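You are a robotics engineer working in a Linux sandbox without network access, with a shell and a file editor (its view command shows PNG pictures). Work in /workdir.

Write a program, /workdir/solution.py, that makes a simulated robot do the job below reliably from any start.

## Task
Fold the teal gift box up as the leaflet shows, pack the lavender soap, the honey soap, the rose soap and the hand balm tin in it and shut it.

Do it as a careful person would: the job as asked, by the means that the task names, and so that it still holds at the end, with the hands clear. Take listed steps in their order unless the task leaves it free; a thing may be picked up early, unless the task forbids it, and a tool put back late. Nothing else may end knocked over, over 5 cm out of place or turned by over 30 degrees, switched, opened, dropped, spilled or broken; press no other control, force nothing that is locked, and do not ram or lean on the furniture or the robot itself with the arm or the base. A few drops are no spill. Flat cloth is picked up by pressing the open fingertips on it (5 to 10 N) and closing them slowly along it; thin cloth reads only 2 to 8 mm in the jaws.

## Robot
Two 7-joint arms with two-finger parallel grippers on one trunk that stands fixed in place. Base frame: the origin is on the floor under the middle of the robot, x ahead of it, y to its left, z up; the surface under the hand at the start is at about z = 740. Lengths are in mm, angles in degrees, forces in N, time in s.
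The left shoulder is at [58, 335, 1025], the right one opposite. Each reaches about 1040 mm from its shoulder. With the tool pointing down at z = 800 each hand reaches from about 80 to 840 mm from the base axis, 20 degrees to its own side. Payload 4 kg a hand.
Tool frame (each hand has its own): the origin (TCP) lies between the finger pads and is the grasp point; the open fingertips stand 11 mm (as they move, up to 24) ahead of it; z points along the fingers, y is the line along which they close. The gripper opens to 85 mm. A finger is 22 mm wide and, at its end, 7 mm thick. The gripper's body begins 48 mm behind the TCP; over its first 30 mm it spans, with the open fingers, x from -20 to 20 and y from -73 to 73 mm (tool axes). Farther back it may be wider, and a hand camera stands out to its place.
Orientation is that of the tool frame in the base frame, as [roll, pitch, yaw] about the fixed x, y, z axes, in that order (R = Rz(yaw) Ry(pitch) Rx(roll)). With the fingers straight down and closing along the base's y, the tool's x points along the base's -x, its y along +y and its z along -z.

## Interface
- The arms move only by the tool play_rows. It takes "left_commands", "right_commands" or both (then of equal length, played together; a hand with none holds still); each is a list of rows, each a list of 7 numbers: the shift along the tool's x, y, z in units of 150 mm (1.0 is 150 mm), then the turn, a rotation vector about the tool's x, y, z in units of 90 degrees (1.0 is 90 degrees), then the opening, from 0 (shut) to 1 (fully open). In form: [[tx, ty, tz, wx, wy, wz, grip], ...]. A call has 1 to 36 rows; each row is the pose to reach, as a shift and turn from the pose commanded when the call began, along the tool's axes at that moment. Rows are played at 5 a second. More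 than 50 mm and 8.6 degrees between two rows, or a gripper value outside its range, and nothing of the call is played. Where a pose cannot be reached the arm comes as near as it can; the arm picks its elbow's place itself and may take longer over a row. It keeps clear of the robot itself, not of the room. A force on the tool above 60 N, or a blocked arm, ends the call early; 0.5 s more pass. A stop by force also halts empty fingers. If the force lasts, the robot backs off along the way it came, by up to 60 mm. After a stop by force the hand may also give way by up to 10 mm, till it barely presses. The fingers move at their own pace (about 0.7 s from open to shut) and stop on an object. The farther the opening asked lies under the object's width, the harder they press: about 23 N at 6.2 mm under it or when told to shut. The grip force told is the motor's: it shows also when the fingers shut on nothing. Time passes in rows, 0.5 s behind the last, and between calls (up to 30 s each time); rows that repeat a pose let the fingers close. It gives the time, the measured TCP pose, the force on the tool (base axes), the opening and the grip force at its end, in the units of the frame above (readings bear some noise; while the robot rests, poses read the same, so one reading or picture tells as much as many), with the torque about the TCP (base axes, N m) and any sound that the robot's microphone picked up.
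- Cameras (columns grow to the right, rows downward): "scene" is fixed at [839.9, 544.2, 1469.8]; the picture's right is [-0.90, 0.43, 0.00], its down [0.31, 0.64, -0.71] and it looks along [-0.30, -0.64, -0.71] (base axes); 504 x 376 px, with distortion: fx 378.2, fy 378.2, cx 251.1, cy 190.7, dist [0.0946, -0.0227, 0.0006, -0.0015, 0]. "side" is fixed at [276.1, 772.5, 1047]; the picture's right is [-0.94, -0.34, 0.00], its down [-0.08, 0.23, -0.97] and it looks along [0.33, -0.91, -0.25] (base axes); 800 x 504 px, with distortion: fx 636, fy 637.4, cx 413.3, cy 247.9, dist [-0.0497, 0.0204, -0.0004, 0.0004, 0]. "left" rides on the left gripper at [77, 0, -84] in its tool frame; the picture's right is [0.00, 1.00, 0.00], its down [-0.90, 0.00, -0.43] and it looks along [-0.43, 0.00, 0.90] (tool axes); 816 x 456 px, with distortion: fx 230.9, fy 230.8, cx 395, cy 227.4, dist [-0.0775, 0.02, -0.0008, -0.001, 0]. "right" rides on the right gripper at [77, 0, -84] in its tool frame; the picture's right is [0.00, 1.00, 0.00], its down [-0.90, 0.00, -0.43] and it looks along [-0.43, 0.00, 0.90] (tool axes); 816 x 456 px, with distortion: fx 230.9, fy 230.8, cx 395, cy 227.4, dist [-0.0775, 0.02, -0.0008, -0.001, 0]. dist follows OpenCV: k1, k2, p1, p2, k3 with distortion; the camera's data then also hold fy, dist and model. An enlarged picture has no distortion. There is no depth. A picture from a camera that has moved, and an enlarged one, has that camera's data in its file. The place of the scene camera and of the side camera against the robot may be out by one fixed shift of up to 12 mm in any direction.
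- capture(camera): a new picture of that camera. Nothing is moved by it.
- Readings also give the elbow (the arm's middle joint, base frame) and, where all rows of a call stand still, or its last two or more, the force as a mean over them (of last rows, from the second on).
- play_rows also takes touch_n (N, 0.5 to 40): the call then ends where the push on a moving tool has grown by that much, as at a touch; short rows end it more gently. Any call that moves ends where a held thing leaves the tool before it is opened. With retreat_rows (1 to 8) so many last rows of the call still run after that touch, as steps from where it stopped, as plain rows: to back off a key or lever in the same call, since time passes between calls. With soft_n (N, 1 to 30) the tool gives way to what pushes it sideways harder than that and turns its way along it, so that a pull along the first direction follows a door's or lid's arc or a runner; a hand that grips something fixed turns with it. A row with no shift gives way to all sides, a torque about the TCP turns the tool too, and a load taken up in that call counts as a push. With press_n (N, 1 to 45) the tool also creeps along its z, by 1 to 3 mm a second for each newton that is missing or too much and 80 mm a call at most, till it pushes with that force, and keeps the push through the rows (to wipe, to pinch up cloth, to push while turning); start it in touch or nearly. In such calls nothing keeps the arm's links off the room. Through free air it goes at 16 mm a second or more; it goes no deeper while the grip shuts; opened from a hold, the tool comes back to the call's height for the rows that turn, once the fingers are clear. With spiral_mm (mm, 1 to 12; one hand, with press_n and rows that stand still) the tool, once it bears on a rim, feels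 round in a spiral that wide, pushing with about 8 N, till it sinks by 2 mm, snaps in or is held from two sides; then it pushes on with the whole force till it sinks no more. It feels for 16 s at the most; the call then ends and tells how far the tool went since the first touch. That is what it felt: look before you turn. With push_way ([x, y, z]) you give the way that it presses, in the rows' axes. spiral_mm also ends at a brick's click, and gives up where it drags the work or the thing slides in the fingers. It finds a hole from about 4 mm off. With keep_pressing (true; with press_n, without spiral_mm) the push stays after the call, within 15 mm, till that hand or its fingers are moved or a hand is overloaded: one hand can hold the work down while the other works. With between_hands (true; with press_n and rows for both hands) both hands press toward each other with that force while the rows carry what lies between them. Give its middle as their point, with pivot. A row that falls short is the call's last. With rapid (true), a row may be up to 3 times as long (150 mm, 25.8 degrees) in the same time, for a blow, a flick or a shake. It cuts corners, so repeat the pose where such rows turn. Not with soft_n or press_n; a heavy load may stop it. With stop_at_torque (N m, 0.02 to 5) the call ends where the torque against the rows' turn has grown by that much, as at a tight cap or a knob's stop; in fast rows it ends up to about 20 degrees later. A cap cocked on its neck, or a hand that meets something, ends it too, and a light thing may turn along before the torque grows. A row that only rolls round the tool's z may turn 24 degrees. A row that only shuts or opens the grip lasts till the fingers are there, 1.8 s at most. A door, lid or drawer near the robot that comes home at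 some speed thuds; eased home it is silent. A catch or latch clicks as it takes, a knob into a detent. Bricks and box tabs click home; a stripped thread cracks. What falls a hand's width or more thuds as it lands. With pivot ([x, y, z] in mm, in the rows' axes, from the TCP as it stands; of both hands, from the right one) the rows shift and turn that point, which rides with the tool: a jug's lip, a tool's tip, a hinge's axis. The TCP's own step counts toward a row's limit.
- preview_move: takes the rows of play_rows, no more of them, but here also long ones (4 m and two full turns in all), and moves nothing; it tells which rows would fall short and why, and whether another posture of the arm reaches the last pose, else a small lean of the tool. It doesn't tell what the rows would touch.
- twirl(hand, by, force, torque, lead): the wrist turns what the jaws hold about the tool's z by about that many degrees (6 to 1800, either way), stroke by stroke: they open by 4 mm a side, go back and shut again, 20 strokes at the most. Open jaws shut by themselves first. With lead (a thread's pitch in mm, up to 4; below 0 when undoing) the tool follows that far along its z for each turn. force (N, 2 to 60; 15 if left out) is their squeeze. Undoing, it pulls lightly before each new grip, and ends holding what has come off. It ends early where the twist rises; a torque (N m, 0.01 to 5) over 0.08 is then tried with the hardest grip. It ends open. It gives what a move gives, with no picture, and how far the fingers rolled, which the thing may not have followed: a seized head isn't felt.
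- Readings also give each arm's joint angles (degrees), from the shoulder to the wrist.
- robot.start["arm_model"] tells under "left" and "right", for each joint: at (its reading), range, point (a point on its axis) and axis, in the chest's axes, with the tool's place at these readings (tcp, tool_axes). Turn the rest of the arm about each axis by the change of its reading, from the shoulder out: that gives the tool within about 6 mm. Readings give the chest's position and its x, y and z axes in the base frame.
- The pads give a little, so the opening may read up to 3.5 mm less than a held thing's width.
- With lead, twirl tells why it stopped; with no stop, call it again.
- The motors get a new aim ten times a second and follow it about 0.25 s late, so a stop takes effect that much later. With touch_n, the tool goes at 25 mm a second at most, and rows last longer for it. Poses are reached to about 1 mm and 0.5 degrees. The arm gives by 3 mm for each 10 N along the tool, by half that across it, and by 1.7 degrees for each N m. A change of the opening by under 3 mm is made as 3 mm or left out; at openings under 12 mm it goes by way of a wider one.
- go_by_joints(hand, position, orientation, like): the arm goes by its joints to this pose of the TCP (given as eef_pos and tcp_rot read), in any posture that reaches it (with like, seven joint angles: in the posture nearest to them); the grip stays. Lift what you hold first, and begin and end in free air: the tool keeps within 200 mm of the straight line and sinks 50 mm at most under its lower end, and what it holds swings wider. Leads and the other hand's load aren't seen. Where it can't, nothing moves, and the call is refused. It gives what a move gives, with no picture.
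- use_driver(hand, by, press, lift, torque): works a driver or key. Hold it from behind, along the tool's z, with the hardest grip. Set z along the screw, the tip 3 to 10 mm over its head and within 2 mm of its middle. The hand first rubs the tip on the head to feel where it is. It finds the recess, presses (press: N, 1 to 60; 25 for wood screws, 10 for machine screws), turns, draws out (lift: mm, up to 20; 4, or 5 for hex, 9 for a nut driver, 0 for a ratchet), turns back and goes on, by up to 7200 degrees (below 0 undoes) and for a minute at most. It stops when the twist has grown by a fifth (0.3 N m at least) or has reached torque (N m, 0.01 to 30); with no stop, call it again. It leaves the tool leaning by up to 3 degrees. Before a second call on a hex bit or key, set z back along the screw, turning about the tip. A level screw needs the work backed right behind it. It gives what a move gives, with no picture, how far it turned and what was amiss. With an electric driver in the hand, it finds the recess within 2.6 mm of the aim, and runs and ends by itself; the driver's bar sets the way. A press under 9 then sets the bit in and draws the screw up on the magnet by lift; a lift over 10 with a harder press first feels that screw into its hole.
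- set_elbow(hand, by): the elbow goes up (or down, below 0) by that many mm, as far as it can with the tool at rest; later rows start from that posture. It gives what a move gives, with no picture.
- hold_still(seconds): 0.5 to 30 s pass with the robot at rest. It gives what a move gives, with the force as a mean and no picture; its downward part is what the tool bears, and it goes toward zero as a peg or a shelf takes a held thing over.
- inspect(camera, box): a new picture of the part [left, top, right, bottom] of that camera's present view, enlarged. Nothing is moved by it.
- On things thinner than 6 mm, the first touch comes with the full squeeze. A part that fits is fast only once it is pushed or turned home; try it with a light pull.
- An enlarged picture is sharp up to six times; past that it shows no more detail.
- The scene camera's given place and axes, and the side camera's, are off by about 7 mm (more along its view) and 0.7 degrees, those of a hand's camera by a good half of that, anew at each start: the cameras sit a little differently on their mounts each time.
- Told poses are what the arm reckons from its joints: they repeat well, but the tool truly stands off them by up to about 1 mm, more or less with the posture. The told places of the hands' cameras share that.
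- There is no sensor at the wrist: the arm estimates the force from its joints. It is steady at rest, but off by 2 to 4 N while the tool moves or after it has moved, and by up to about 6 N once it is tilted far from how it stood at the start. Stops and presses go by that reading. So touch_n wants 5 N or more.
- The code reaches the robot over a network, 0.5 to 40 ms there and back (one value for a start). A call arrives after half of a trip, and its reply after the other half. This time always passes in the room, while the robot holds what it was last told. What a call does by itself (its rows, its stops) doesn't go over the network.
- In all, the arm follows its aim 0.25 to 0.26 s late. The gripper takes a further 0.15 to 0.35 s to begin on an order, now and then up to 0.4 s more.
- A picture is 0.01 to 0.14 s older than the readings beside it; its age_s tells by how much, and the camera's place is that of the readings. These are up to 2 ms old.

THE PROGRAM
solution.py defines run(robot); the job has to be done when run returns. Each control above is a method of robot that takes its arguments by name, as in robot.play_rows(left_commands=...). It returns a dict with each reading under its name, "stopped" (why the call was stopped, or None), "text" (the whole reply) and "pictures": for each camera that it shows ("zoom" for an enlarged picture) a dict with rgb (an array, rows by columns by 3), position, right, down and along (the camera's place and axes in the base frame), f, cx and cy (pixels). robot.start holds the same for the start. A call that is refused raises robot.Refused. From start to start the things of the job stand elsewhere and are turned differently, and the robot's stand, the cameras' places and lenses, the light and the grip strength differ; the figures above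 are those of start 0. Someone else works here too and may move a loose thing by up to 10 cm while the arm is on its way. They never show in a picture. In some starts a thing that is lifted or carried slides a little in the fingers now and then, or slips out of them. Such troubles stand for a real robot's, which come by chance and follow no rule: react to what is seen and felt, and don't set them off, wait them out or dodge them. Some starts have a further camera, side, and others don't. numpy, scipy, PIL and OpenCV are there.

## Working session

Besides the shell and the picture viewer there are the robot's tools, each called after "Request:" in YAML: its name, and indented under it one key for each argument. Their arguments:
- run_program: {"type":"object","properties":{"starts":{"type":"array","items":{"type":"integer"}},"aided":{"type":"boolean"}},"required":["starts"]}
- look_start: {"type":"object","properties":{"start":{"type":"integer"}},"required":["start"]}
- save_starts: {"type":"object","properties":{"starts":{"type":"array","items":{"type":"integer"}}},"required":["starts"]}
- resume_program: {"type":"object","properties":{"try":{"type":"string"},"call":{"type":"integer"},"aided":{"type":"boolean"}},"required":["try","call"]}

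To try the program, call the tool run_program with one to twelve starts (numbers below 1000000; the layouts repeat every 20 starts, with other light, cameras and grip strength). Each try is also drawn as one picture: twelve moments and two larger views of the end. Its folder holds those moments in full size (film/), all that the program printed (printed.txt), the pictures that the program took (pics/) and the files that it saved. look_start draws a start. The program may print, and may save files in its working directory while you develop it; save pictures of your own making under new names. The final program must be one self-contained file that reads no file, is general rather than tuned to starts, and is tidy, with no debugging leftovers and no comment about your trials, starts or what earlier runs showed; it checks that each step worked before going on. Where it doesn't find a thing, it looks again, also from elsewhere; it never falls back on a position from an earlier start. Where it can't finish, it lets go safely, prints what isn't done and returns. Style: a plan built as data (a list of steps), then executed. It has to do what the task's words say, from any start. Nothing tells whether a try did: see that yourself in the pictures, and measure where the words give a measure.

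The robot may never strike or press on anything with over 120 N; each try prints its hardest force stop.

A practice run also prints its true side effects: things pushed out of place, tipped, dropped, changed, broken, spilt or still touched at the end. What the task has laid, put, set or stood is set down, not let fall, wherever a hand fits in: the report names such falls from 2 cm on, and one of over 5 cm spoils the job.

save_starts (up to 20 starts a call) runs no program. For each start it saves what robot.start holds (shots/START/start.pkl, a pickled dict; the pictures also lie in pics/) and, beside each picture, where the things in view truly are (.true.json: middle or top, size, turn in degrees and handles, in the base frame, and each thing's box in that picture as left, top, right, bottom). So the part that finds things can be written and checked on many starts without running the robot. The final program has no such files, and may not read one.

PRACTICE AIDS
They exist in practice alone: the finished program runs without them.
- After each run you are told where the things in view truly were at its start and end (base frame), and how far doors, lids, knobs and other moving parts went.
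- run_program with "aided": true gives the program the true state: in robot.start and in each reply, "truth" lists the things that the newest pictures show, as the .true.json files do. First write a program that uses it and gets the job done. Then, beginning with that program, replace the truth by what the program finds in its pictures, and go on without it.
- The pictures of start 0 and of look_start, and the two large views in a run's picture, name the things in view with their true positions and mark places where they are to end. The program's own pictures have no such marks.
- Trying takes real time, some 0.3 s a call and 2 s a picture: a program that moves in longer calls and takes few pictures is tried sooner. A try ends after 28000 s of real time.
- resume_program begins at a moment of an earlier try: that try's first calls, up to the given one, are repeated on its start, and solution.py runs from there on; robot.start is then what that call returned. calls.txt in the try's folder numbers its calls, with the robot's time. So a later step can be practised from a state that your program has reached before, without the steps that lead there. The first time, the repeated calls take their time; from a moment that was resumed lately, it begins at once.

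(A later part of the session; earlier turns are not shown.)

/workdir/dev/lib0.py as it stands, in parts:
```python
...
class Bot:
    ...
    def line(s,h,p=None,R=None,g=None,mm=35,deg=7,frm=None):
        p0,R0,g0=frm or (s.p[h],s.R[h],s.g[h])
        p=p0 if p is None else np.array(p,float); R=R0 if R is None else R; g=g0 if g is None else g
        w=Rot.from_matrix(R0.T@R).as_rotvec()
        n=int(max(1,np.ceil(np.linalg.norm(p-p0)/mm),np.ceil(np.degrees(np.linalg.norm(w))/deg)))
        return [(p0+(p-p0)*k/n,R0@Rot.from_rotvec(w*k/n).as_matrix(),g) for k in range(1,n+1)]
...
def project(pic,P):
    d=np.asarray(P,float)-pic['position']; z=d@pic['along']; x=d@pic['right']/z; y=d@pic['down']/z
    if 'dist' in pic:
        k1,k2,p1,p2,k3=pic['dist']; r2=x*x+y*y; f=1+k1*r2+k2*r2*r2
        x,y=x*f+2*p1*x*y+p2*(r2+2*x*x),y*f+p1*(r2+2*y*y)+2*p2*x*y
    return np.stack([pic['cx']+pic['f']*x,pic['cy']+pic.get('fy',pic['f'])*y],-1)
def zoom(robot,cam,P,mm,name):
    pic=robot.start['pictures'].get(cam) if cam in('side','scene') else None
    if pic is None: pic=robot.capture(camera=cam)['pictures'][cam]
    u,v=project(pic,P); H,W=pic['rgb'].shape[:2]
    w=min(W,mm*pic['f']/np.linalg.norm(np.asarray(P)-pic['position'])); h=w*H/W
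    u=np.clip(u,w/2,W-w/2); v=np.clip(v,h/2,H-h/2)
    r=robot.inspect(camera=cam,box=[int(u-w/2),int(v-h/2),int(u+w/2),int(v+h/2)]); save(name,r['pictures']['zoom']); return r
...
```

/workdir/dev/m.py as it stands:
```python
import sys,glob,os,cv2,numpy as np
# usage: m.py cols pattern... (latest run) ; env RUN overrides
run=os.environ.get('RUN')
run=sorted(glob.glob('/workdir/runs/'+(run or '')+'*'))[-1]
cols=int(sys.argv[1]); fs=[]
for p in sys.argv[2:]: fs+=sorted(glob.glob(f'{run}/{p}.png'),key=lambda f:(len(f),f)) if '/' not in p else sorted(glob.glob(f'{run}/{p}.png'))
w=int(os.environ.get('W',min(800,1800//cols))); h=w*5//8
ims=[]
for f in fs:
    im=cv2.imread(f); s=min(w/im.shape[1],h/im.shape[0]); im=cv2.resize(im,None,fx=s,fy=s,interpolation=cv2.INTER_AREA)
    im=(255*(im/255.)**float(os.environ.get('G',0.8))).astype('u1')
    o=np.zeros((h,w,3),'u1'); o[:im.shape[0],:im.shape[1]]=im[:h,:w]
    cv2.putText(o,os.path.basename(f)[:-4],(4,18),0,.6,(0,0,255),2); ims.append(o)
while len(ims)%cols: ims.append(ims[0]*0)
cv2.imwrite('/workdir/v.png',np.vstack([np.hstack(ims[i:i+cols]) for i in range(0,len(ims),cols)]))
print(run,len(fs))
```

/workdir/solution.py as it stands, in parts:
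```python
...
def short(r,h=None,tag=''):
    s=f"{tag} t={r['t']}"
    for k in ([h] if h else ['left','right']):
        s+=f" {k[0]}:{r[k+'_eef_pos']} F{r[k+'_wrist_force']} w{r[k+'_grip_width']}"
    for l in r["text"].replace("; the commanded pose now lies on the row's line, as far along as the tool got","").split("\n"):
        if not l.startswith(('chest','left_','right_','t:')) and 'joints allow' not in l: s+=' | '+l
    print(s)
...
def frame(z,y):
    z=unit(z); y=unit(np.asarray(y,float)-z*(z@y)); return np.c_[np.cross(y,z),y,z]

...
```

Request:
run_program:
  starts: [0]
  aided: true

```text
start 0: the program ran to its end; ended at 98 s after 55 calls; force stops 0; side effects: gift box is still touched; picture: runs/012_start0/film.png
truly, at the start (base frame, mm): teal gift box middle [562.0, -71.0, 741.0], turned 8.0 degrees; lavender soap middle [534.0, 323.0, 750.0], turned 78.0 degrees; teal gift box inside top [561.0, -69.0, 743.0], turned 8.0 degrees; honey soap middle [711.0, 193.0, 750.0], turned 38.0 degrees; rose soap middle [530.0, -406.0, 750.0], turned -140.0 degrees; hand balm tin middle [633.0, -309.0, 749.0], turned 16.0 degrees; teal gift box lid flap middle [525.0, 184.0, 741.0], turned to 0.0 degrees (shut 90.0, open 0.0); teal gift box lid middle [537.0, 104.0, 741.0], turned to -0.0 degrees (shut 90.0, open 0.0); teal gift box left lid wing middle [423.0, 90.0, 741.0], turned to 0.0 degrees (shut 90.0, open 0.0); teal gift box right lid wing middle [650.0, 123.0, 741.0], turned to 0.0 degrees (shut 90.0, open 0.0); teal gift box back wall middle [549.0, 19.0, 741.0], turned to -0.0 degrees (shut 90.0, open 0.0); teal gift box left back ear middle [425.0, 1.0, 741.0], turned to 0.0 degrees (shut 90.0, open 0.0); teal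 gift box left front ear middle [450.0, -180.0, 741.0], turned to -0.0 degrees (shut 90.0, open 0.0); teal gift box right back ear middle [673.0, 36.0, 741.0], turned to 0.0 degrees (shut 90.0, open 0.0); teal gift box inner wall middle [582.0, -214.0, 741.0], turned to -0.0 degrees (shut 90.0, open 0.0); teal gift box wall top middle [578.0, -188.0, 741.0], turned to -0.0 degrees (shut 90.0, open 0.0)
truly, at the end (base frame, mm): teal gift box middle [573.0, -72.0, 741.0], turned 10.0 degrees; lavender soap middle [534.0, 323.0, 750.0], turned 78.0 degrees; teal gift box inside top [572.0, -71.0, 743.0], turned 10.0 degrees; honey soap middle [711.0, 193.0, 750.0], turned 38.0 degrees; rose soap middle [530.0, -406.0, 750.0], turned -140.0 degrees; hand balm tin middle [633.0, -309.0, 749.0], turned 16.0 degrees; teal gift box left side middle [450.0, -94.0, 748.0], turned to 15.1 degrees (shut 90.0, open 0.0); teal gift box back wall middle [557.0, 17.0, 742.0], turned to 0.0 degrees (shut 90.0, open 0.0); teal gift box left front ear middle [466.0, -185.0, 748.0], turned to 0.0 degrees (shut 90.0, open 0.0); teal gift box left back ear middle [434.0, -5.0, 748.0], turned to 0.1 degrees (shut 90.0, open 0.0); teal gift box front wall middle [588.0, -162.0, 742.0], turned to 0.0 degrees (shut 90.0, open 0.0); teal gift box lid middle [543.0, 101.0, 742.0], turned to -0.1 degrees (shut 90.0, open 0.0); teal gift box right side middle [697.0, -51.0, 742.0], turned to 0.0 degrees (shut 90.0, open 0.0); teal gift box wall top middle [593.0, -189.0, 742.0], turned to -0.0 degrees (shut 90.0, open 0.0); teal gift box right back ear middle [681.0, 38.0, 742.0], turned to 0.0 degrees (shut 90.0, open 0.0); teal gift box left lid wing middle [429.0, 85.0, 742.0], turned to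 0.0 degrees (shut 90.0, open 0.0)
truly, parts that move: teal gift box lid flap turns from 90 (shut) to 0 (open) degrees: 0 at the start, 0 to 0 on the way, 0 at the end; teal gift box lid turns from 90 (shut) to 0 (open) degrees: -0 at the start, -0.1 to -0 on the way, -0.1 at the end; teal gift box left lid wing turns from 90 (shut) to 0 (open) degrees: 0 at the start, 0 to 0 on the way, 0 at the end; teal gift box right lid wing turns from 90 (shut) to 0 (open) degrees: 0 at the start, 0 to 0 on the way, 0 at the end; teal gift box back wall turns from 90 (shut) to 0 (open) degrees: -0 at the start, -0 to 0.1 on the way, 0 at the end; teal gift box left back ear turns from 90 (shut) to 0 (open) degrees: 0 at the start, 0 to 0.1 on the way, 0.1 at the end; teal gift box left front ear turns from 90 (shut) to 0 (open) degrees: -0 at the start, -0 to -0 on the way, 0 at the end; teal gift box right back ear turns from 90 (shut) to 0 (open) degrees: 0 at the start, 0 to 0 on the way, 0 at the end
 F[-0.9, 4.4, 33.7] w0.0 r:[416.3, -115.2, 779.0] F[-14.1, -7.0, 1.6] w0.0
    {'left side': 17.5} [([569.0, -72.0, 741.0], 9.0, 0)]
 t=20.6 l:[534.5, -36.6, 764.3] F[-0.7, 4.5, 33.9] w0.0 r:[419.1, -114.6, 786.4] F[-11.3, -6.4, 3.1] w0.0
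    {'left side': 27.1} [([569.0, -72.0, 741.0], 9.0, 0)]
 t=21.7 l:[534.6, -36.6, 764.3] F[-0.3, 4.2, 33.7] w0.0 r:[423.4, -113.9, 793.5] F[-10.3, -5.8, 4.9] w0.0
    {'left side': 37.0} [([570.0, -72.0, 741.0], 9.0, 0)]
 t=24.4 l:[534.7, -36.7, 764.3] F[-0.4, 4.3, 33.6] w0.0 r:[404.7, -113.6, 788.8] F[0.6, -1.4, 1.3] w0.0
    {'left side': 13.6} [([570.0, -72.0, 741.0], 9.0, 0)]
 t=25.1 l:[534.7, -36.7, 764.3] F[-0.7, 4.5, 34.3] w0.0 r:[396.8, -111.2, 790.0] F[1.1, -1.3, 0.5] w0.0
 t=26.0 l:[534.7, -36.7, 764.3] F[-0.4, 4.2, 33.8] w0.0 r:[396.3, -111.5, 766.8] F[-0.3, -1.4, 1.1] w0.0
 t=28.1 l:[535.6, -36.7, 764.1] F[1.1, 3.5, 33.0] w0.0 r:[415.4, -108.8, 769.0] F[-17.0, -4.6, 4.1] w0.0
    {'left side': 14.2} [([570.0, -72.0, 741.0], 9.0, 0)]
    {'left side': 14.2} [([570.0, -72.0, 741.0], 9.0, 0)]
 t=32.4 l:[538.2, -36.3, 764.4] F[4.2, 4.0, 33.0] w0.0 r:[419.7, -109.1, 775.6] F[-20.0, -7.3, 4.7] w0.0
    {'left side': 16.3} [([574.0, -71.0, 741.0], 10.0, 0)]
    {'left side': 15.1} [([574.0, -71.0, 741.0], 10.0, 0)]
 t=37.1 l:[538.2, -36.4, 764.4] F[3.6, 4.2, 33.6] w0.0 r:[446.6, -104.2, 784.9] F[-0.9, 0.3, 0.7] w0.0
    {'left side': 15.1} [([574.0, -71.0, 741.0], 10.0, 0)]
    {'left side': 15.1} [([574.0, -71.0, 741.0], 10.0, 0)]
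 t=41.6 l:[538.1, -36.5, 764.4] F[3.7, 3.9, 33.5] w0.0 r:[458.2, -102.3, 789.4] F[-0.6, -0.8, 0.7] w0.0
    {'left side': 15.1} [([574.0, -71.0, 741.0], 10.0, 0)]
    {'left side': 15.1} [([574.0, -71.0, 741.0], 10.0, 0)]
 t=46.1 l:[538.0, -36.7, 764.4] F[3.3, 3.8, 33.6] w0.0 r:[468.9, -101.0, 790.3] F[-0.6, -1.6, 1.3] w0.0
    {'left side': 15.1} [([574.0, -71.0, 741.0], 10.0, 0)]
    {'left side': 15.1} [([574.0, -71.0, 741.0], 10.0, 0)]
 t=50.6 l:[537.9, -36.8, 764.4] F[3.2, 3.9, 33.8] w0.0 r:[478.9, -99.9, 786.7] F[-0.4, 0.1, 0.5] w0.0
    {'left side': 15.1} [([574.0, -71.0, 741.0], 10.0, 0)]
    {'left side': 15.1} [([574.0, -71.0, 741.0], 10.0, 0)]
 t=55.1 l:[537.9, -36.8, 764.3] F[3.3, 3.6, 33.4] w0.0 r:[488.4, -98.9, 781.5] F[-0.8, -1.1, 0.8] w0.0
    {'left side': 15.1} [([573.0, -71.0, 741.0], 10.0, 0)]
    {'left side': 15.1} [([573.0, -72.0, 741.0], 10.0, 0)]
    {'left side': 15.1} [([573.0, -72.0, 741.0], 10.0, 0)]
    {'left side': 15.1} [([573.0, -72.0, 741.0], 10.0, 0)]
```

```bash
cd /workdir; head -24 $(ls -d runs/* | tail -1)/printed.txt;  G=0.6 python3 dev/m.py 5 'z[0-9]' 'z1[0-9]'
```

```text
 t=2.9 l:[527.1, -34.9, 860.2] F[-1.0, -0.1, -0.2] w0.0
 t=4.0 l:[527.0, -35.1, 771.1] F[1.8, 1.0, 0.3] w0.0
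 t=6.0 l:[527.8, -35.3, 765.9] F[-0.3, 0.3, 0.9] w0.0 | stopped in row 7 (left hand): the force on the tool changed by as much as was asked
 t=7.7 l:[527.7, -35.2, 764.1] F[-8.6, 8.7, 35.3] w0.0
 t=10.3 r:[402.2, -154.4, 890.5] F[-0.2, -0.1, 1.4] w0.0
 t=11.7 r:[399.3, -114.8, 772.1] F[-0.5, -1.1, 0.6] w0.0
 t=14.3 r:[399.5, -114.7, 764.6] F[0.6, -2.2, 1.5] w0.0 | stopped in row 10 (right hand): the force on the tool changed by as much as was asked
 t=16.0 l:[529.9, -36.2, 764.3] F[-4.3, 6.3, 32.8] w0.0 r:[408.8, -114.3, 764.3] F[-13.3, -6.1, 8.3] w0.0
    {} [([564.0, -72.0, 741.0], 8.0, 0)]
 t=17.1 l:[533.0, -36.4, 764.3] F[-2.3, 5.0, 32.6] w0.0 r:[412.4, -115.1, 767.9] F[-11.6, -6.0, 0.9] w0.0
    {'left side': 4.0} [([568.0, -72.0, 741.0], 9.0, 0)]
 t=18.3 l:[533.8, -36.4, 764.3] F[-1.8, 4.8, 34.2] w0.0 r:[414.3, -115.3, 773.7] F[-11.4, -5.7, 0.4] w0.0
    {'left side': 11.0} [([569.0, -72.0, 741.0], 9.0, 0)]
 t=19.4 l:[534.3, -36.5, 764.3] F[-0.9, 4.4, 33.7] w0.0 r:[416.3, -115.2, 779.0] F[-14.1, -7.0, 1.6] w0.0
    {'left side': 17.5} [([569.0, -72.0, 741.0], 9.0, 0)]
 t=20.6 l:[534.5, -36.6, 764.3] F[-0.7, 4.5, 33.9] w0.0 r:[419.1, -114.6, 786.4] F[-11.3, -6.4, 3.1] w0.0
    {'left side': 27.1} [([569.0, -72.0, 741.0], 9.0, 0)]
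 t=21.7 l:[534.6, -36.6, 764.3] F[-0.3, 4.2, 33.7] w0.0 r:[423.4, -113.9, 793.5] F[-10.3, -5.8, 4.9] w0.0
    {'left side': 37.0} [([570.0, -72.0, 741.0], 9.0, 0)]
 t=24.4 l:[534.7, -36.7, 764.3] F[-0.4, 4.3, 33.6] w0.0 r:[404.7, -113.6, 788.8] F[0.6, -1.4, 1.3] w0.0
    {'left side': 13.6} [([570.0, -72.0, 741.0], 9.0, 0)]
 t=25.1 l:[534.7, -36.7, 764.3] F[-0.7, 4.5, 34.3] w0.0 r:[396.8, -111.2, 790.0] F[1.1, -1.3, 0.5] w0.0
 t=26.0 l:[534.7, -36.7, 764.3] F[-0.4, 4.2, 33.8] w0.0 r:[396.3, -111.5, 766.8] F[-0.3, -1.4, 1.1] w0.0
 t=28.1 l:[535.6, -36.7, 764.1] F[1.1, 3.5, 33.0] w0.0 r:[415.4, -108.8, 769.0] F[-17.0, -4.6, 4.1] w0.0
/workdir/runs/012_start0 20
```

View /workdir/v.png

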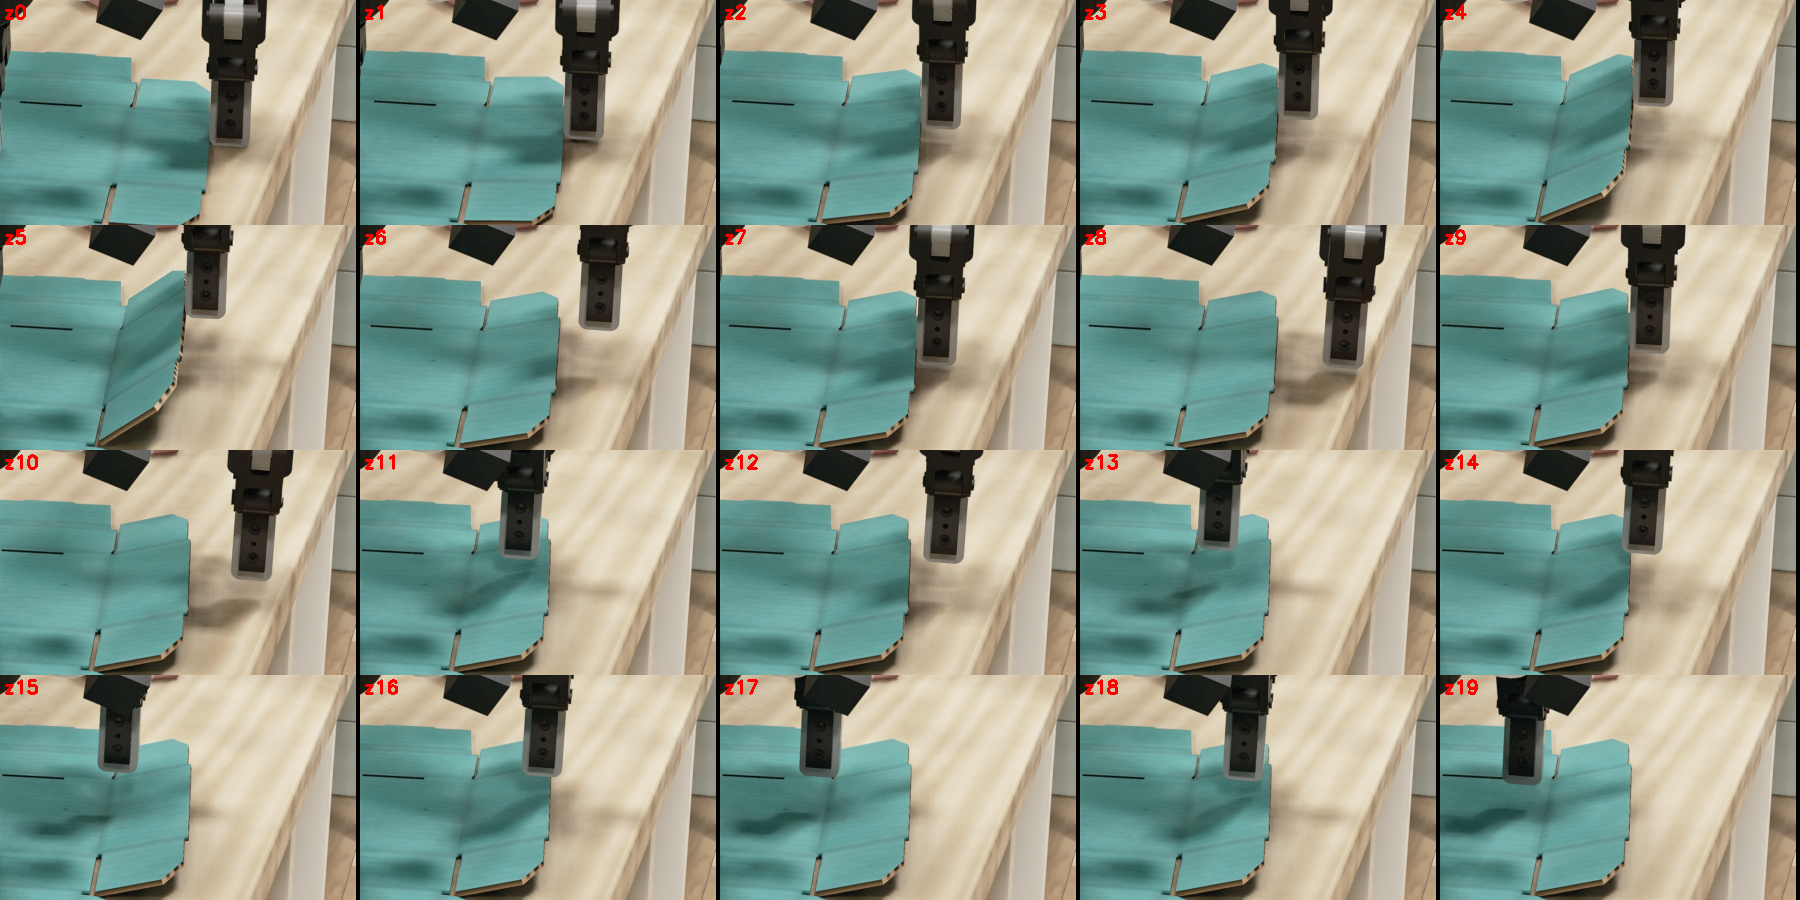

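```bash
cd /workdir; cat > dev/ortho_starts.py <<'EOF'
import sys; sys.path.insert(0,'dev')
from lib0 import *
import json,glob
S=0.36
x,y=np.meshgrid(np.arange(1000,50,-1/S),np.arange(620,-620,-1/S),indexing='ij')
P=np.stack([x,y,0*x+741],-1)
ims=[]
for i in range(20):
    d=pickle.load(open(f'shots/{i}/start.pkl','rb'))
    out=np.zeros(x.shape+(3,),'u1'); best=np.full(x.shape,1e9)
    for c in ('left','right'):
        p=d['pictures'][c]; uv=project(p,P).astype('f4'); dd=P-p['position']
        im=cv2.remap(p['rgb'],uv[...,0],uv[...,1],cv2.INTER_LINEAR)
        dist=np.abs(dd[...,1])+1000*(im.max(-1)<35); ok=(dd@p['along']>50)&(uv[...,0]>0)&(uv[...,0]<815)&(uv[...,1]>0)&(uv[...,1]<455)&(dist<best)
        out[ok]=im[ok]; best[ok]=dist[ok]
    out=np.ascontiguousarray(out[...,::-1])
    for X in range(200,1000,100): cv2.line(out,(0,int((1000-X)*S)),(2000,int((1000-X)*S)),(255,255,255) if X!=500 else (0,0,255),1) if X in(300,500,700) else 0
    cv2.line(out,(int(620*S),0),(int(620*S),999),(0,0,255))
    cv2.putText(out,str(i),(5,25),0,.9,(0,0,255),2); ims.append(out)
    for f in glob.glob(f'shots/{i}/pics/*.true.json'):
        l=[t for t in json.load(open(f))['things'] if t['name']=='leaflet']
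        if l: print(i,l[0]); break
cv2.imwrite('v.png',np.vstack([np.hstack(ims[r*4:r*4+4]) for r in range(5)]))
EOF
python3 dev/ortho_starts.py
```

```text
(no output)
```

View /workdir/v.png

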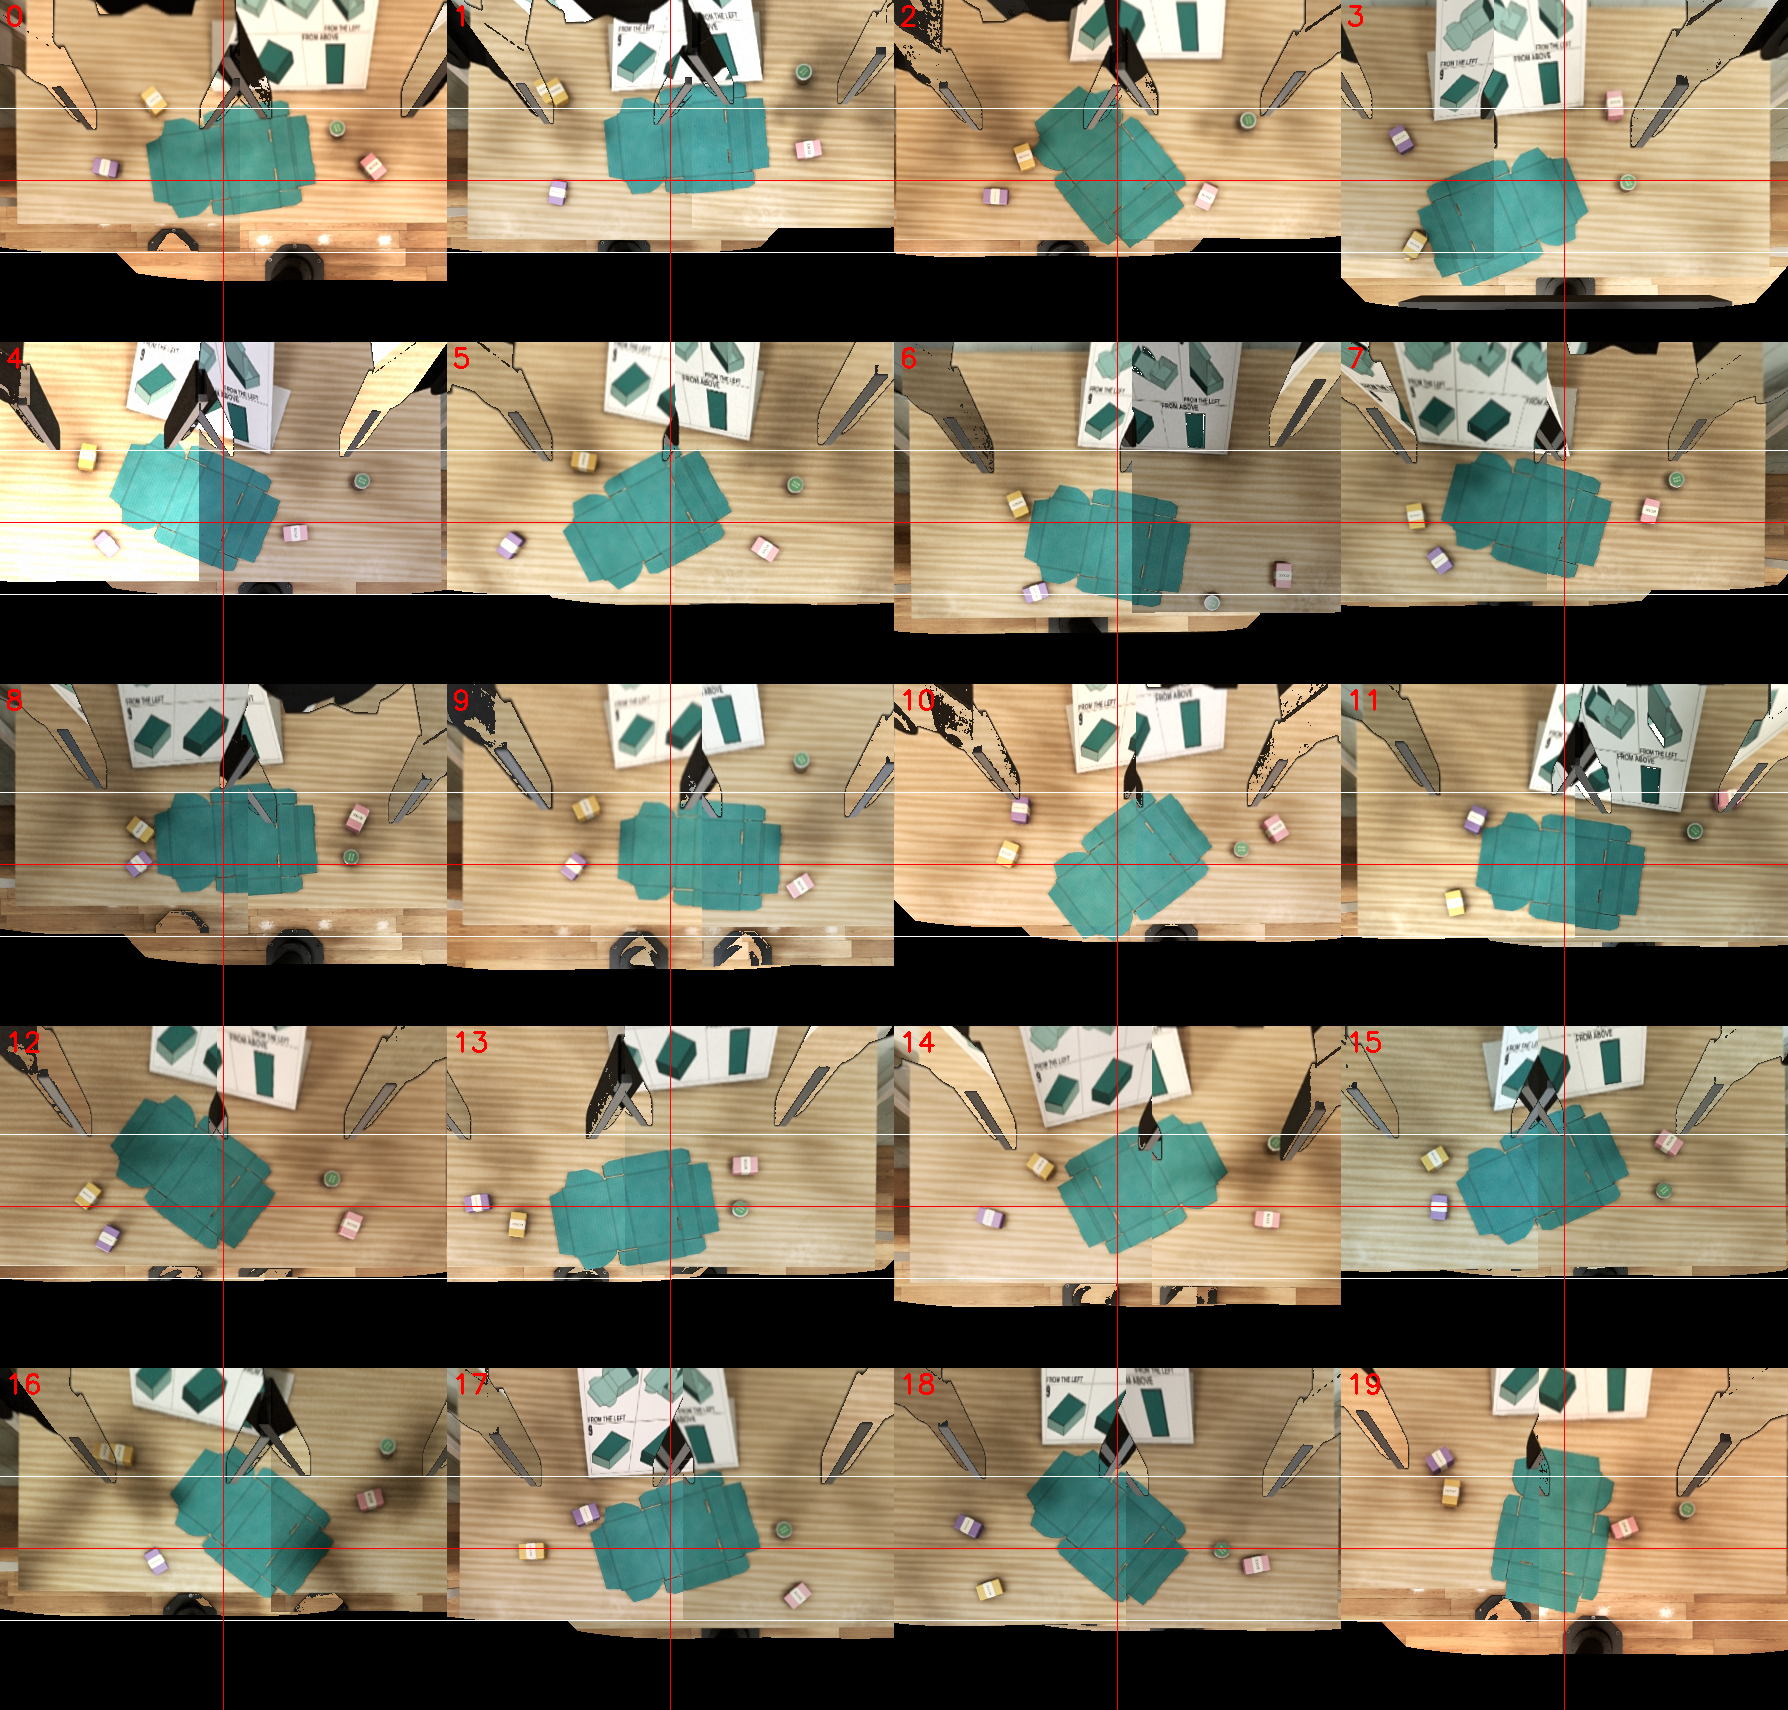

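```bash
cd /workdir; cat > dev/core.py <<'EOF'
import cv2
import numpy as np
from scipy.optimize import least_squares
from scipy.spatial.transform import Rotation

HANDS = ("left", "right")
SIDE = {"left": 1, "right": -1}
UP = np.array([0.0, 0.0, 1.0])
DOWN = np.diag([-1.0, 1.0, -1.0])


class Trouble(Exception):
    """A step did not do what it should."""


def vec(*values):
    return np.array(values, float)


def unit(v):
    return np.asarray(v, float) / np.linalg.norm(v)


def turn(axis, degrees):
    return Rotation.from_rotvec(unit(axis) * np.radians(degrees)).as_matrix()


def sin(degrees):
    return np.sin(np.radians(degrees))


def cos(degrees):
    return np.cos(np.radians(degrees))


def heading(v):
    return np.degrees(np.arctan2(v[1], v[0]))


def wrap(degrees, period=360.0):
    return (degrees + period / 2) % period - period / 2


def tool_axes(along, camera_side):
    """Tool frame whose fingers point along `along`, with its camera toward `camera_side`."""
    z = unit(along)
    x = unit(camera_side - z * (z @ camera_side))
    return np.column_stack([x, np.cross(z, x), z])


def finger_reach(opening):
    """How far the fingertips stand ahead of the TCP at this opening."""
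    return float(np.interp(opening, [0, 10, 20, 30, 40, 50, 60, 70, 80, 85],
                           [24.2, 24.6, 24.5, 23.8, 22.6, 21.1, 19.0, 16.3, 12.9, 10.9]))


class Pose:
    """A place of the TCP, the tool's axes and an opening."""

    def __init__(self, p, R, opening):
        self.p, self.R, self.opening = np.array(p, float), R, float(opening)

    def shifted(self, by):
        return Pose(self.p + by, self.R, self.opening)

    def opened(self, opening):
        return Pose(self.p, self.R, opening)

    @property
    def tip(self):
        return self.p + self.R[:, 2] * finger_reach(self.opening)


def tip_pose(tip, R, opening):
    """The pose that puts the point between the fingertips at `tip`."""
    return Pose(tip - R[:, 2] * finger_reach(opening), R, opening)


def lean_and_yaw(hand, R):
    """Split the tool's axes into a lean from the vertical and a yaw within the wrist's range."""
    axis = np.cross(-UP, R[:, 2])
    size = np.linalg.norm(axis)
    lean = axis / max(size, 1e-9) * np.arctan2(size, -R[2, 2])
    upright = Rotation.from_rotvec(-lean).as_matrix() @ R
    middle = 115.0 * SIDE[hand]
    return lean, middle + wrap(heading(-upright[:, 0]) - middle)


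def between(hand, a, b, mm=35.0, degrees=7.0):
    """Rows from pose a (left out) to pose b."""
    (lean_a, yaw_a), (lean_b, yaw_b) = lean_and_yaw(hand, a.R), lean_and_yaw(hand, b.R)
    swing = abs(yaw_b - yaw_a) + np.degrees(np.linalg.norm(lean_b - lean_a))
    n = int(max(1, np.ceil(np.linalg.norm(b.p - a.p) / mm - 1e-6), np.ceil(swing / degrees)))
    rows = []
    for t in np.arange(1, n + 1) / n:
        lean = Rotation.from_rotvec(lean_a + t * (lean_b - lean_a)).as_matrix()
        R = lean @ turn(UP, yaw_a + t * (yaw_b - yaw_a)) @ DOWN
        rows.append(Pose(a.p + t * (b.p - a.p), R, b.opening))
    return rows


class Arms:
    """Moves both hands to poses given in the base frame."""

    def __init__(self, robot):
        self.robot = robot
        self.reading = robot.start
        self.aim = {h: self.measured(h) for h in HANDS}
        self.fell_short = False

    def measured(self, hand):
        R = Rotation.from_euler("xyz", self.reading[hand + "_tcp_rot"], degrees=True).as_matrix()
        return Pose(self.reading[hand + "_eef_pos"], R, np.clip(self.reading[hand + "_grip_width"], 0, 85))

    def force(self, hand):
        return np.array(self.reading[hand + "_wrist_force"], float)

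    def sync(self, hand):
        self.aim[hand] = self.measured(hand).opened(self.aim[hand].opening)

    def play(self, paths, **options):
        """Plays rows for one or both hands; True if they all ran to their end."""
        count = max(map(len, paths.values()))
        paths = {h: rows + rows[-1:] * (count - len(rows)) for h, rows in paths.items()}
        for first in range(0, count, 36):
            part = {h: rows[first:first + 36] for h, rows in paths.items()}
            commands = {h + "_commands": [self._row(h, pose) for pose in rows] for h, rows in part.items()}
            self.reading = self.robot.play_rows(**commands, **options)
            self.fell_short = any("out of reach" in key for key in self.reading)
            ended = bool(self.reading["stopped"]) or self.fell_short
            LOG(self, part, options)
            for h, rows in part.items():
                self.aim[h] = rows[-1]
                if ended or "press_n" in options:
                    self.sync(h)
            if ended:
                return False
        return True

    def _row(self, hand, pose):
        start = self.aim[hand]
        shift = start.R.T @ (pose.p - start.p) / 150.0
        spin = Rotation.from_matrix(start.R.T @ pose.R).as_rotvec() / (np.pi / 2)
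        return [float(v) for v in (*shift, *spin, np.clip(pose.opening / 85.0, 0, 1))]

    def path(self, hand, poses, mm=35.0, degrees=7.0):
        rows, last = [], self.aim[hand]
        for pose in poses:
            rows += between(hand, last, pose, mm, degrees)
            last = pose
        return rows

    def move(self, hand, *poses, mm=35.0, degrees=7.0, **options):
        return self.play({hand: self.path(hand, poses, mm, degrees)}, **options)

    def go(self, hand, *poses, mm=35.0):
        """A move through free air, which has to arrive."""
        if not self.move(hand, *poses, mm=mm):
            raise Trouble("the %s hand did not get through" % hand)
        if np.linalg.norm(self.measured(hand).p - poses[-1].p) > 1.2:
            self.sync(hand)
            self.move(hand, poses[-1])

    def grip(self, hand, opening):
        self.move(hand, self.aim[hand].opened(opening))
        return self.reading[hand + "_grip_width"]

    def touch(self, hand, by, newtons=6.0, mm=1.5):
        """Goes on by this shift until the tool meets something; True if it did."""
        self.move(hand, self.aim[hand].shifted(by), mm=mm, touch_n=newtons)
        return bool(self.reading["stopped"])

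    def press(self, hand, way, newtons, rows, **options):
        way = [float(v) for v in self.aim[hand].R.T @ unit(way)]
        return self.play({hand: rows}, press_n=newtons, push_way=way, **options)
EOF
cat > dev/dbg.py <<'EOF'
import pickle as _pk
VERBOSE=[True]
def LOG(arms,part,options):
    r=arms.reading
    s=f"  t={r['t']}"
    for k in HANDS:
        if k in part or VERBOSE[0]=='both' or abs(r[k+'_wrist_force'][2])>6:
            s+=f" {k[0].upper() if k in part else k[0]}{r[k+'_eef_pos']} F{r[k+'_wrist_force']} w{r[k+'_grip_width']:.0f}".replace(', ',' ')
    odd=False
    for l in r['text'].split('\n'):
        if not l.startswith(('chest','left_','right_','t:')) and 'joints allow' not in l:
            if 'changed by as much as was asked' in l: s+=' |touch'
            else: s+=' | '+l[:200]; odd=True
    if VERBOSE[0] or odd: print(s)
def _save(name,pic):
    cv2.imwrite(name+'.png',pic['rgb'][...,::-1]); _pk.dump(pic,open(name+'.pkl','wb'))
def _proj(pic,P):
    d=np.asarray(P,float)-pic['position']; z=d@pic['along']; x=d@pic['right']/z; y=d@pic['down']/z
    k1,k2,p1,p2,k3=pic['dist']; r2=x*x+y*y; f=1+k1*r2+k2*r2*r2
    return pic['cx']+pic['f']*x*f,pic['cy']+pic.get('fy',pic['f'])*y*f
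_N=[0]; _CAM={}; TRUTH={}
def _truth(r):
    for t in r.get('truth',[]): TRUTH[t['name'].replace('teal gift box ','')]=t
    return {t['name'][14:]:t['now'] for t in r.get('truth',[]) if 'now' in t and abs(t['now'])>0.5}
def snap(robot,P,mm=330,tag='',cams=('side',)):
    for cam in cams:
        if cam not in _CAM: _CAM[cam]=robot.start['pictures'].get(cam) or robot.capture(camera=cam)['pictures'][cam]
        pic=_CAM[cam]
        u,v=_proj(pic,P); H,W=pic['rgb'].shape[:2]
        w=min(W,mm*pic['f']/np.linalg.norm(np.asarray(P)-pic['position'])); h=w*H/W
        u=np.clip(u,w/2,W-w/2); v=np.clip(v,h/2,H-h/2)
        r=robot.inspect(camera=cam,box=[int(u-w/2),int(v-h/2),int(u+w/2),int(v+h/2)])
        name='z%02d_%s'%(_N[0],tag); _N[0]+=1
        cv2.imwrite(name+'.png',r['pictures']['zoom']['rgb'][...,::-1])
        a=_truth(r); b=TRUTH.get('teal gift box',{})
        print(name,a,b.get('centre'),b.get('yaw'),b.get('tilt'))
def true_box():
    b=TRUTH['teal gift box']; yaw=b['yaw']
    return np.array(b['centre'][:2]+[740.]),yaw
EOF
cat > dev/t1.py <<'EOF'
class Frame:
    def __init__(s,c,yaw):
        s.c=np.array(c,float); s.B=turn(UP,yaw)
    def at(s,*p): return s.c+s.B@vec(*p)
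    def way(s,*p): return s.B@vec(*p)
    def pose(s,tip,cam,opening=0,lean=(0,0)):
        return tip_pose(s.at(*tip),tool_axes(s.way(-np.tan(np.radians(lean[0])),-np.tan(np.radians(lean[1])),-1),s.way(*cam,0)),opening)

def hold(a,F,h,xy,lean,n=35,opening=50):
    s=np.sign(lean)
    P=lambda z: F.pose((*xy,z),(0,-s),opening,(0,lean))
    a.go(h,Pose(vec(*a.aim[h].p[:2],max(a.aim[h].p[2],880)),a.aim[h].R,a.aim[h].opening),P(120),P(16))
    a.touch(h,-UP*20)
    a.press(h,-UP,n,[a.aim[h]]*6,keep_pressing=True)

def flip(robot,a,F,h,holder,hinge,out,L,cam,over,tag):
    hinge=vec(*hinge,0); out=vec(*out,0)
    P=lambda r,z: F.pose(hinge+out*(r+11)+UP*z,cam)
    a.go(h,P(L+7,110),P(L+7,8))
    a.touch(h,-UP*9,5,1)
    way=F.way(*-out)
    st=a.aim[h]
    a.press(h,way,16,[st]*7+[st.shifted(UP*z) for z in np.arange(2,0.68*L,2)])
    snap(robot,F.at(*hinge),tag=tag+'_lift')
    a.move(h,a.aim[h].shifted(-way*12-UP*6),P(L+3,3),mm=8)
    snap(robot,F.at(*hinge),tag=tag+'_rel')
    st=a.aim[h]
    a.press(h,way,9,[st]*5+[st.shifted(UP*z) for z in np.arange(2.5,0.52*L,2.5)])
    snap(robot,F.at(*hinge),tag=tag+'_lift2')
    F.c=true_box()[0]
    hh=0.68*L
    a.move(h,P(5,hh+1.4),mm=4)
    for o in over:
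        u=(-hh*cos(o)-1.4)/sin(o)
        a.move(h,P(-u,hh+1.4),mm=3)
        snap(robot,F.at(*hinge),tag=tag+'_over%d'%o)
        a.move(h,P(15,hh+1.4),mm=5)
        snap(robot,F.at(*hinge),tag=tag+'_free')
    a.move(h,P(20,110))

def run(robot):
    a=Arms(robot); _truth(robot.start)
    F=Frame([562,-71,740],7.9)
    a.go('right',Pose([450,-300,950],DOWN,0))
    a.go('left',F.pose((0,30,120),(0,-1),85),F.pose((0,30,10),(0,-1),85))
    a.touch('left',-UP*15)
    G=Frame([500,-40,740],0)
    z=a.aim['left'].p[2]
    end=G.pose((0,30,0),(0,-1),85); end.p[2]=z
    a.press('left',-UP,10,[a.aim['left']]*3+between('left',a.aim['left'],end,6,1.5))
    a.move('left',a.aim['left'].shifted(UP*40))
    snap(robot,G.c,600,'drag')
    F=Frame(*true_box())
    hold(a,F,'left',(0,35),30)
    snap(robot,F.c,400,'hold'); F=Frame(*true_box())
    flip(robot,a,F,'right','left',(101.5,-25),(1,0),48,(-1,0),(100,110,120),'far')
    F=Frame(*true_box())
    flip(robot,a,F,'right','left',(-101.5,-25),(-1,0),48,(-1,0),(115,125),'near')
    robot.hold_still(seconds=20)
    snap(robot,F.c,400,'end')
EOF
cat dev/core.py dev/dbg.py dev/t1.py > solution.py
```

```text
(no output)
```

Request:
run_program:
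  starts: [0]
  aided: true

```text
start 0: the program ran to its end; ended at 100 s after 55 calls; force stops 0; side effects: gift box is still touched; picture: runs/013_start0/film.png
truly, at the start (base frame, mm): teal gift box middle [562.0, -71.0, 741.0], turned 8.0 degrees; lavender soap middle [534.0, 323.0, 750.0], turned 78.0 degrees; teal gift box inside top [561.0, -69.0, 743.0], turned 8.0 degrees; honey soap middle [711.0, 193.0, 750.0], turned 38.0 degrees; rose soap middle [530.0, -406.0, 750.0], turned -140.0 degrees; hand balm tin middle [633.0, -309.0, 749.0], turned 16.0 degrees; teal gift box lid flap middle [525.0, 184.0, 741.0], turned to 0.0 degrees (shut 90.0, open 0.0); teal gift box lid middle [537.0, 104.0, 741.0], turned to -0.0 degrees (shut 90.0, open 0.0); teal gift box left lid wing middle [423.0, 90.0, 741.0], turned to 0.0 degrees (shut 90.0, open 0.0); teal gift box right lid wing middle [650.0, 123.0, 741.0], turned to 0.0 degrees (shut 90.0, open 0.0); teal gift box back wall middle [549.0, 19.0, 741.0], turned to -0.0 degrees (shut 90.0, open 0.0); teal gift box left back ear middle [425.0, 1.0, 741.0], turned to 0.0 degrees (shut 90.0, open 0.0); teal gift box left front ear middle [450.0, -180.0, 741.0], turned to -0.0 degrees (shut 90.0, open 0.0); teal gift box right back ear middle [673.0, 36.0, 741.0], turned to 0.0 degrees (shut 90.0, open 0.0); teal gift box inner wall middle [582.0, -214.0, 741.0], turned to -0.0 degrees (shut 90.0, open 0.0); teal gift box wall top middle [578.0, -188.0, 741.0], turned to -0.0 degrees (shut 90.0, open 0.0)
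truly, at the end (base frame, mm): teal gift box middle [523.0, -45.0, 741.0], turned 3.0 degrees; lavender soap middle [534.0, 323.0, 750.0], turned 78.0 degrees; teal gift box inside top [523.0, -43.0, 743.0], turned 3.0 degrees; honey soap middle [711.0, 193.0, 750.0], turned 38.0 degrees; rose soap middle [530.0, -406.0, 750.0], turned -140.0 degrees; hand balm tin middle [633.0, -309.0, 749.0], turned 16.0 degrees; teal gift box back wall middle [518.0, 46.0, 742.0], turned to 0.0 degrees (shut 90.0, open 0.0); teal gift box left side middle [410.0, -50.0, 763.0], turned to 62.8 degrees (shut 90.0, open 0.0); teal gift box left back ear middle [406.0, 40.0, 763.0], turned to 0.1 degrees (shut 90.0, open 0.0); teal gift box lid middle [514.0, 131.0, 742.0], turned to -0.1 degrees (shut 90.0, open 0.0); teal gift box left front ear middle [415.0, -143.0, 763.0], turned to 0.0 degrees (shut 90.0, open 0.0); teal gift box right back ear middle [643.0, 51.0, 745.0], turned to 0.0 degrees (shut 90.0, open 0.0); teal gift box front wall middle [527.0, -136.0, 742.0], turned to 0.0 degrees (shut 90.0, open 0.0); teal gift box right side middle [648.0, -39.0, 745.0], turned to 8.5 degrees (shut 90.0, open 0.0); teal gift box wall top middle [528.0, -163.0, 742.0], turned to 0.0 degrees (shut 90.0, open 0.0); teal gift box left lid wing middle [400.0, 128.0, 742.0], turned to 0.0 degrees (shut 90.0, open 0.0)
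truly, parts that move: teal gift box lid flap turns from 90 (shut) to 0 (open) degrees: 0 at the start, 0 to 0 on the way, 0 at the end; teal gift box lid turns from 90 (shut) to 0 (open) degrees: -0 at the start, -0.1 to -0 on the way, -0.1 at the end; teal gift box left lid wing turns from 90 (shut) to 0 (open) degrees: 0 at the start, 0 to 0 on the way, 0 at the end; teal gift box right lid wing turns from 90 (shut) to 0 (open) degrees: 0 at the start, 0 to 0 on the way, 0 at the end; teal gift box back wall turns from 90 (shut) to 0 (open) degrees: -0 at the start, -0 to -0 on the way, 0 at the end; teal gift box left back ear turns from 90 (shut) to 0 (open) degrees: 0 at the start, 0 to 0.1 on the way, 0.1 at the end; teal gift box left front ear turns from 90 (shut) to 0 (open) degrees: -0 at the start, -0 to -0 on the way, 0 at the end; teal gift box right back ear turns from 90 (shut) to 0 (open) degrees: 0 at the start, 0 to 0 on the way, 0 at the end
6.8] F[-0.9 -1.3 0.4] w0
z06_far_free {'right side': 8.4} [513.0, -45.0, 741.0] 2.0 0
  t=43.4 l[510.8 1.3 765.5] F[-5.2 3.8 34.7] w53 R[616.0 -65.0 797.0] F[-0.5 -1.7 1.6] w0
z07_far_over110 {'right side': 8.4} [513.0, -45.0, 741.0] 2.0 0
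  t=45.1 l[510.8 1.3 765.5] F[-5.1 3.5 34.8] w53 R[640.7 -63.4 797.1] F[0.0 -1.6 1.9] w0
z08_far_free {'right side': 8.4} [513.0, -45.0, 741.0] 2.0 0
  t=47.9 l[510.9 1.2 765.5] F[-5.0 3.6 34.8] w53 R[608.4 -65.1 797.3] F[-0.1 -0.6 0.2] w0
z09_far_over120 {'right side': 8.4} [513.0, -45.0, 741.0] 2.0 0
  t=49.8 l[511.0 1.1 765.5] F[-5.0 3.5 35.0] w53 R[640.3 -63.1 796.9] F[0.2 0.2 1.7] w0
z10_far_free {'right side': 8.4} [513.0, -46.0, 741.0] 2.0 0
  t=51.1 l[511.0 1.1 765.5] F[-4.8 3.2 34.7] w53 R[645.6 -62.8 873.4] F[-0.4 -1.0 -0.2] w0
  t=54.0 l[511.1 1.0 765.5] F[-4.7 2.9 34.0] w53 R[346.5 -76.7 771.0] F[0.2 -1.2 1.1] w0
  t=54.8 l[511.1 1.0 765.5] F[-4.8 3.0 34.8] w53 R[346.8 -77.6 772.4] F[0.1 -1.1 0.3] w0
  t=57.0 l[511.2 0.9 765.5] F[-4.5 3.1 34.7] w53 R[346.4 -77.5 763.3] F[0.0 -0.7 1.8] w0
  t=62.2 l[516.1 1.4 765.2] F[1.1 2.1 32.7] w54 R[375.2 -77.4 795.7] F[-8.0 -3.5 4.1] w0
z11_near_lift {'left side': 42.1, 'right side': 8.5} [522.0, -45.0, 741.0] 3.0 0
  t=64.1 l[516.1 1.3 765.2] F[1.0 2.2 33.0] w54 R[355.2 -75.1 766.7] F[0.4 -0.7 1.4] w0
z12_near_rel {'left side': 16.5, 'right side': 8.5} [522.0, -45.0, 741.0] 3.0 0
  t=67.4 l[516.1 1.2 765.0] F[0.7 2.6 34.8] w54 R[375.6 -74.7 788.4] F[-3.1 -1.0 -1.5] w0
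z13_near_lift2 {'left side': 43.7, 'right side': 8.5} [522.0, -45.0, 741.0] 3.0 0
  t=69.6 l[516.2 1.2 765.0] F[0.7 2.7 34.8] w54 R[405.6 -73.1 799.2] F[-3.6 -1.1 1.6] w0
  t=71.5 l[516.2 1.1 765.0] F[0.9 2.5 34.9] w54 R[424.0 -73.1 799.6] F[-3.8 -0.9 0.4] w0
z14_near_over115 {'left side': 112.9, 'right side': 8.5} [522.0, -45.0, 741.0] 3.0 0
  t=73.2 l[516.2 1.1 765.0] F[0.9 2.3 34.6] w54 R[397.3 -74.1 799.5] F[-0.2 -1.7 1.2] w0
z15_near_free {'left side': 75.0, 'right side': 8.5} [522.0, -45.0, 741.0] 3.0 0
  t=76.4 l[516.2 1.0 765.0] F[0.9 2.3 34.5] w54 R[432.3 -73.3 799.4] F[-3.8 -1.7 2.7] w0
z16_near_over125 {'left side': 124.2, 'right side': 8.5} [523.0, -45.0, 741.0] 3.0 0
  t=78.5 l[516.3 1.0 764.9] F[1.0 2.4 34.5] w54 R[397.6 -73.9 799.7] F[0.2 -0.8 1.2] w0
z17_near_free {'left side': 75.4, 'right side': 8.5} [523.0, -45.0, 741.0] 3.0 0
  t=79.7 l[516.3 1.0 764.9] F[0.9 2.2 34.7] w54 R[392.1 -74.7 876.3] F[0.9 -1.5 0.5] w0
z18_end {'left side': 62.8, 'right side': 8.5} [523.0, -45.0, 741.0] 3.0 0
```

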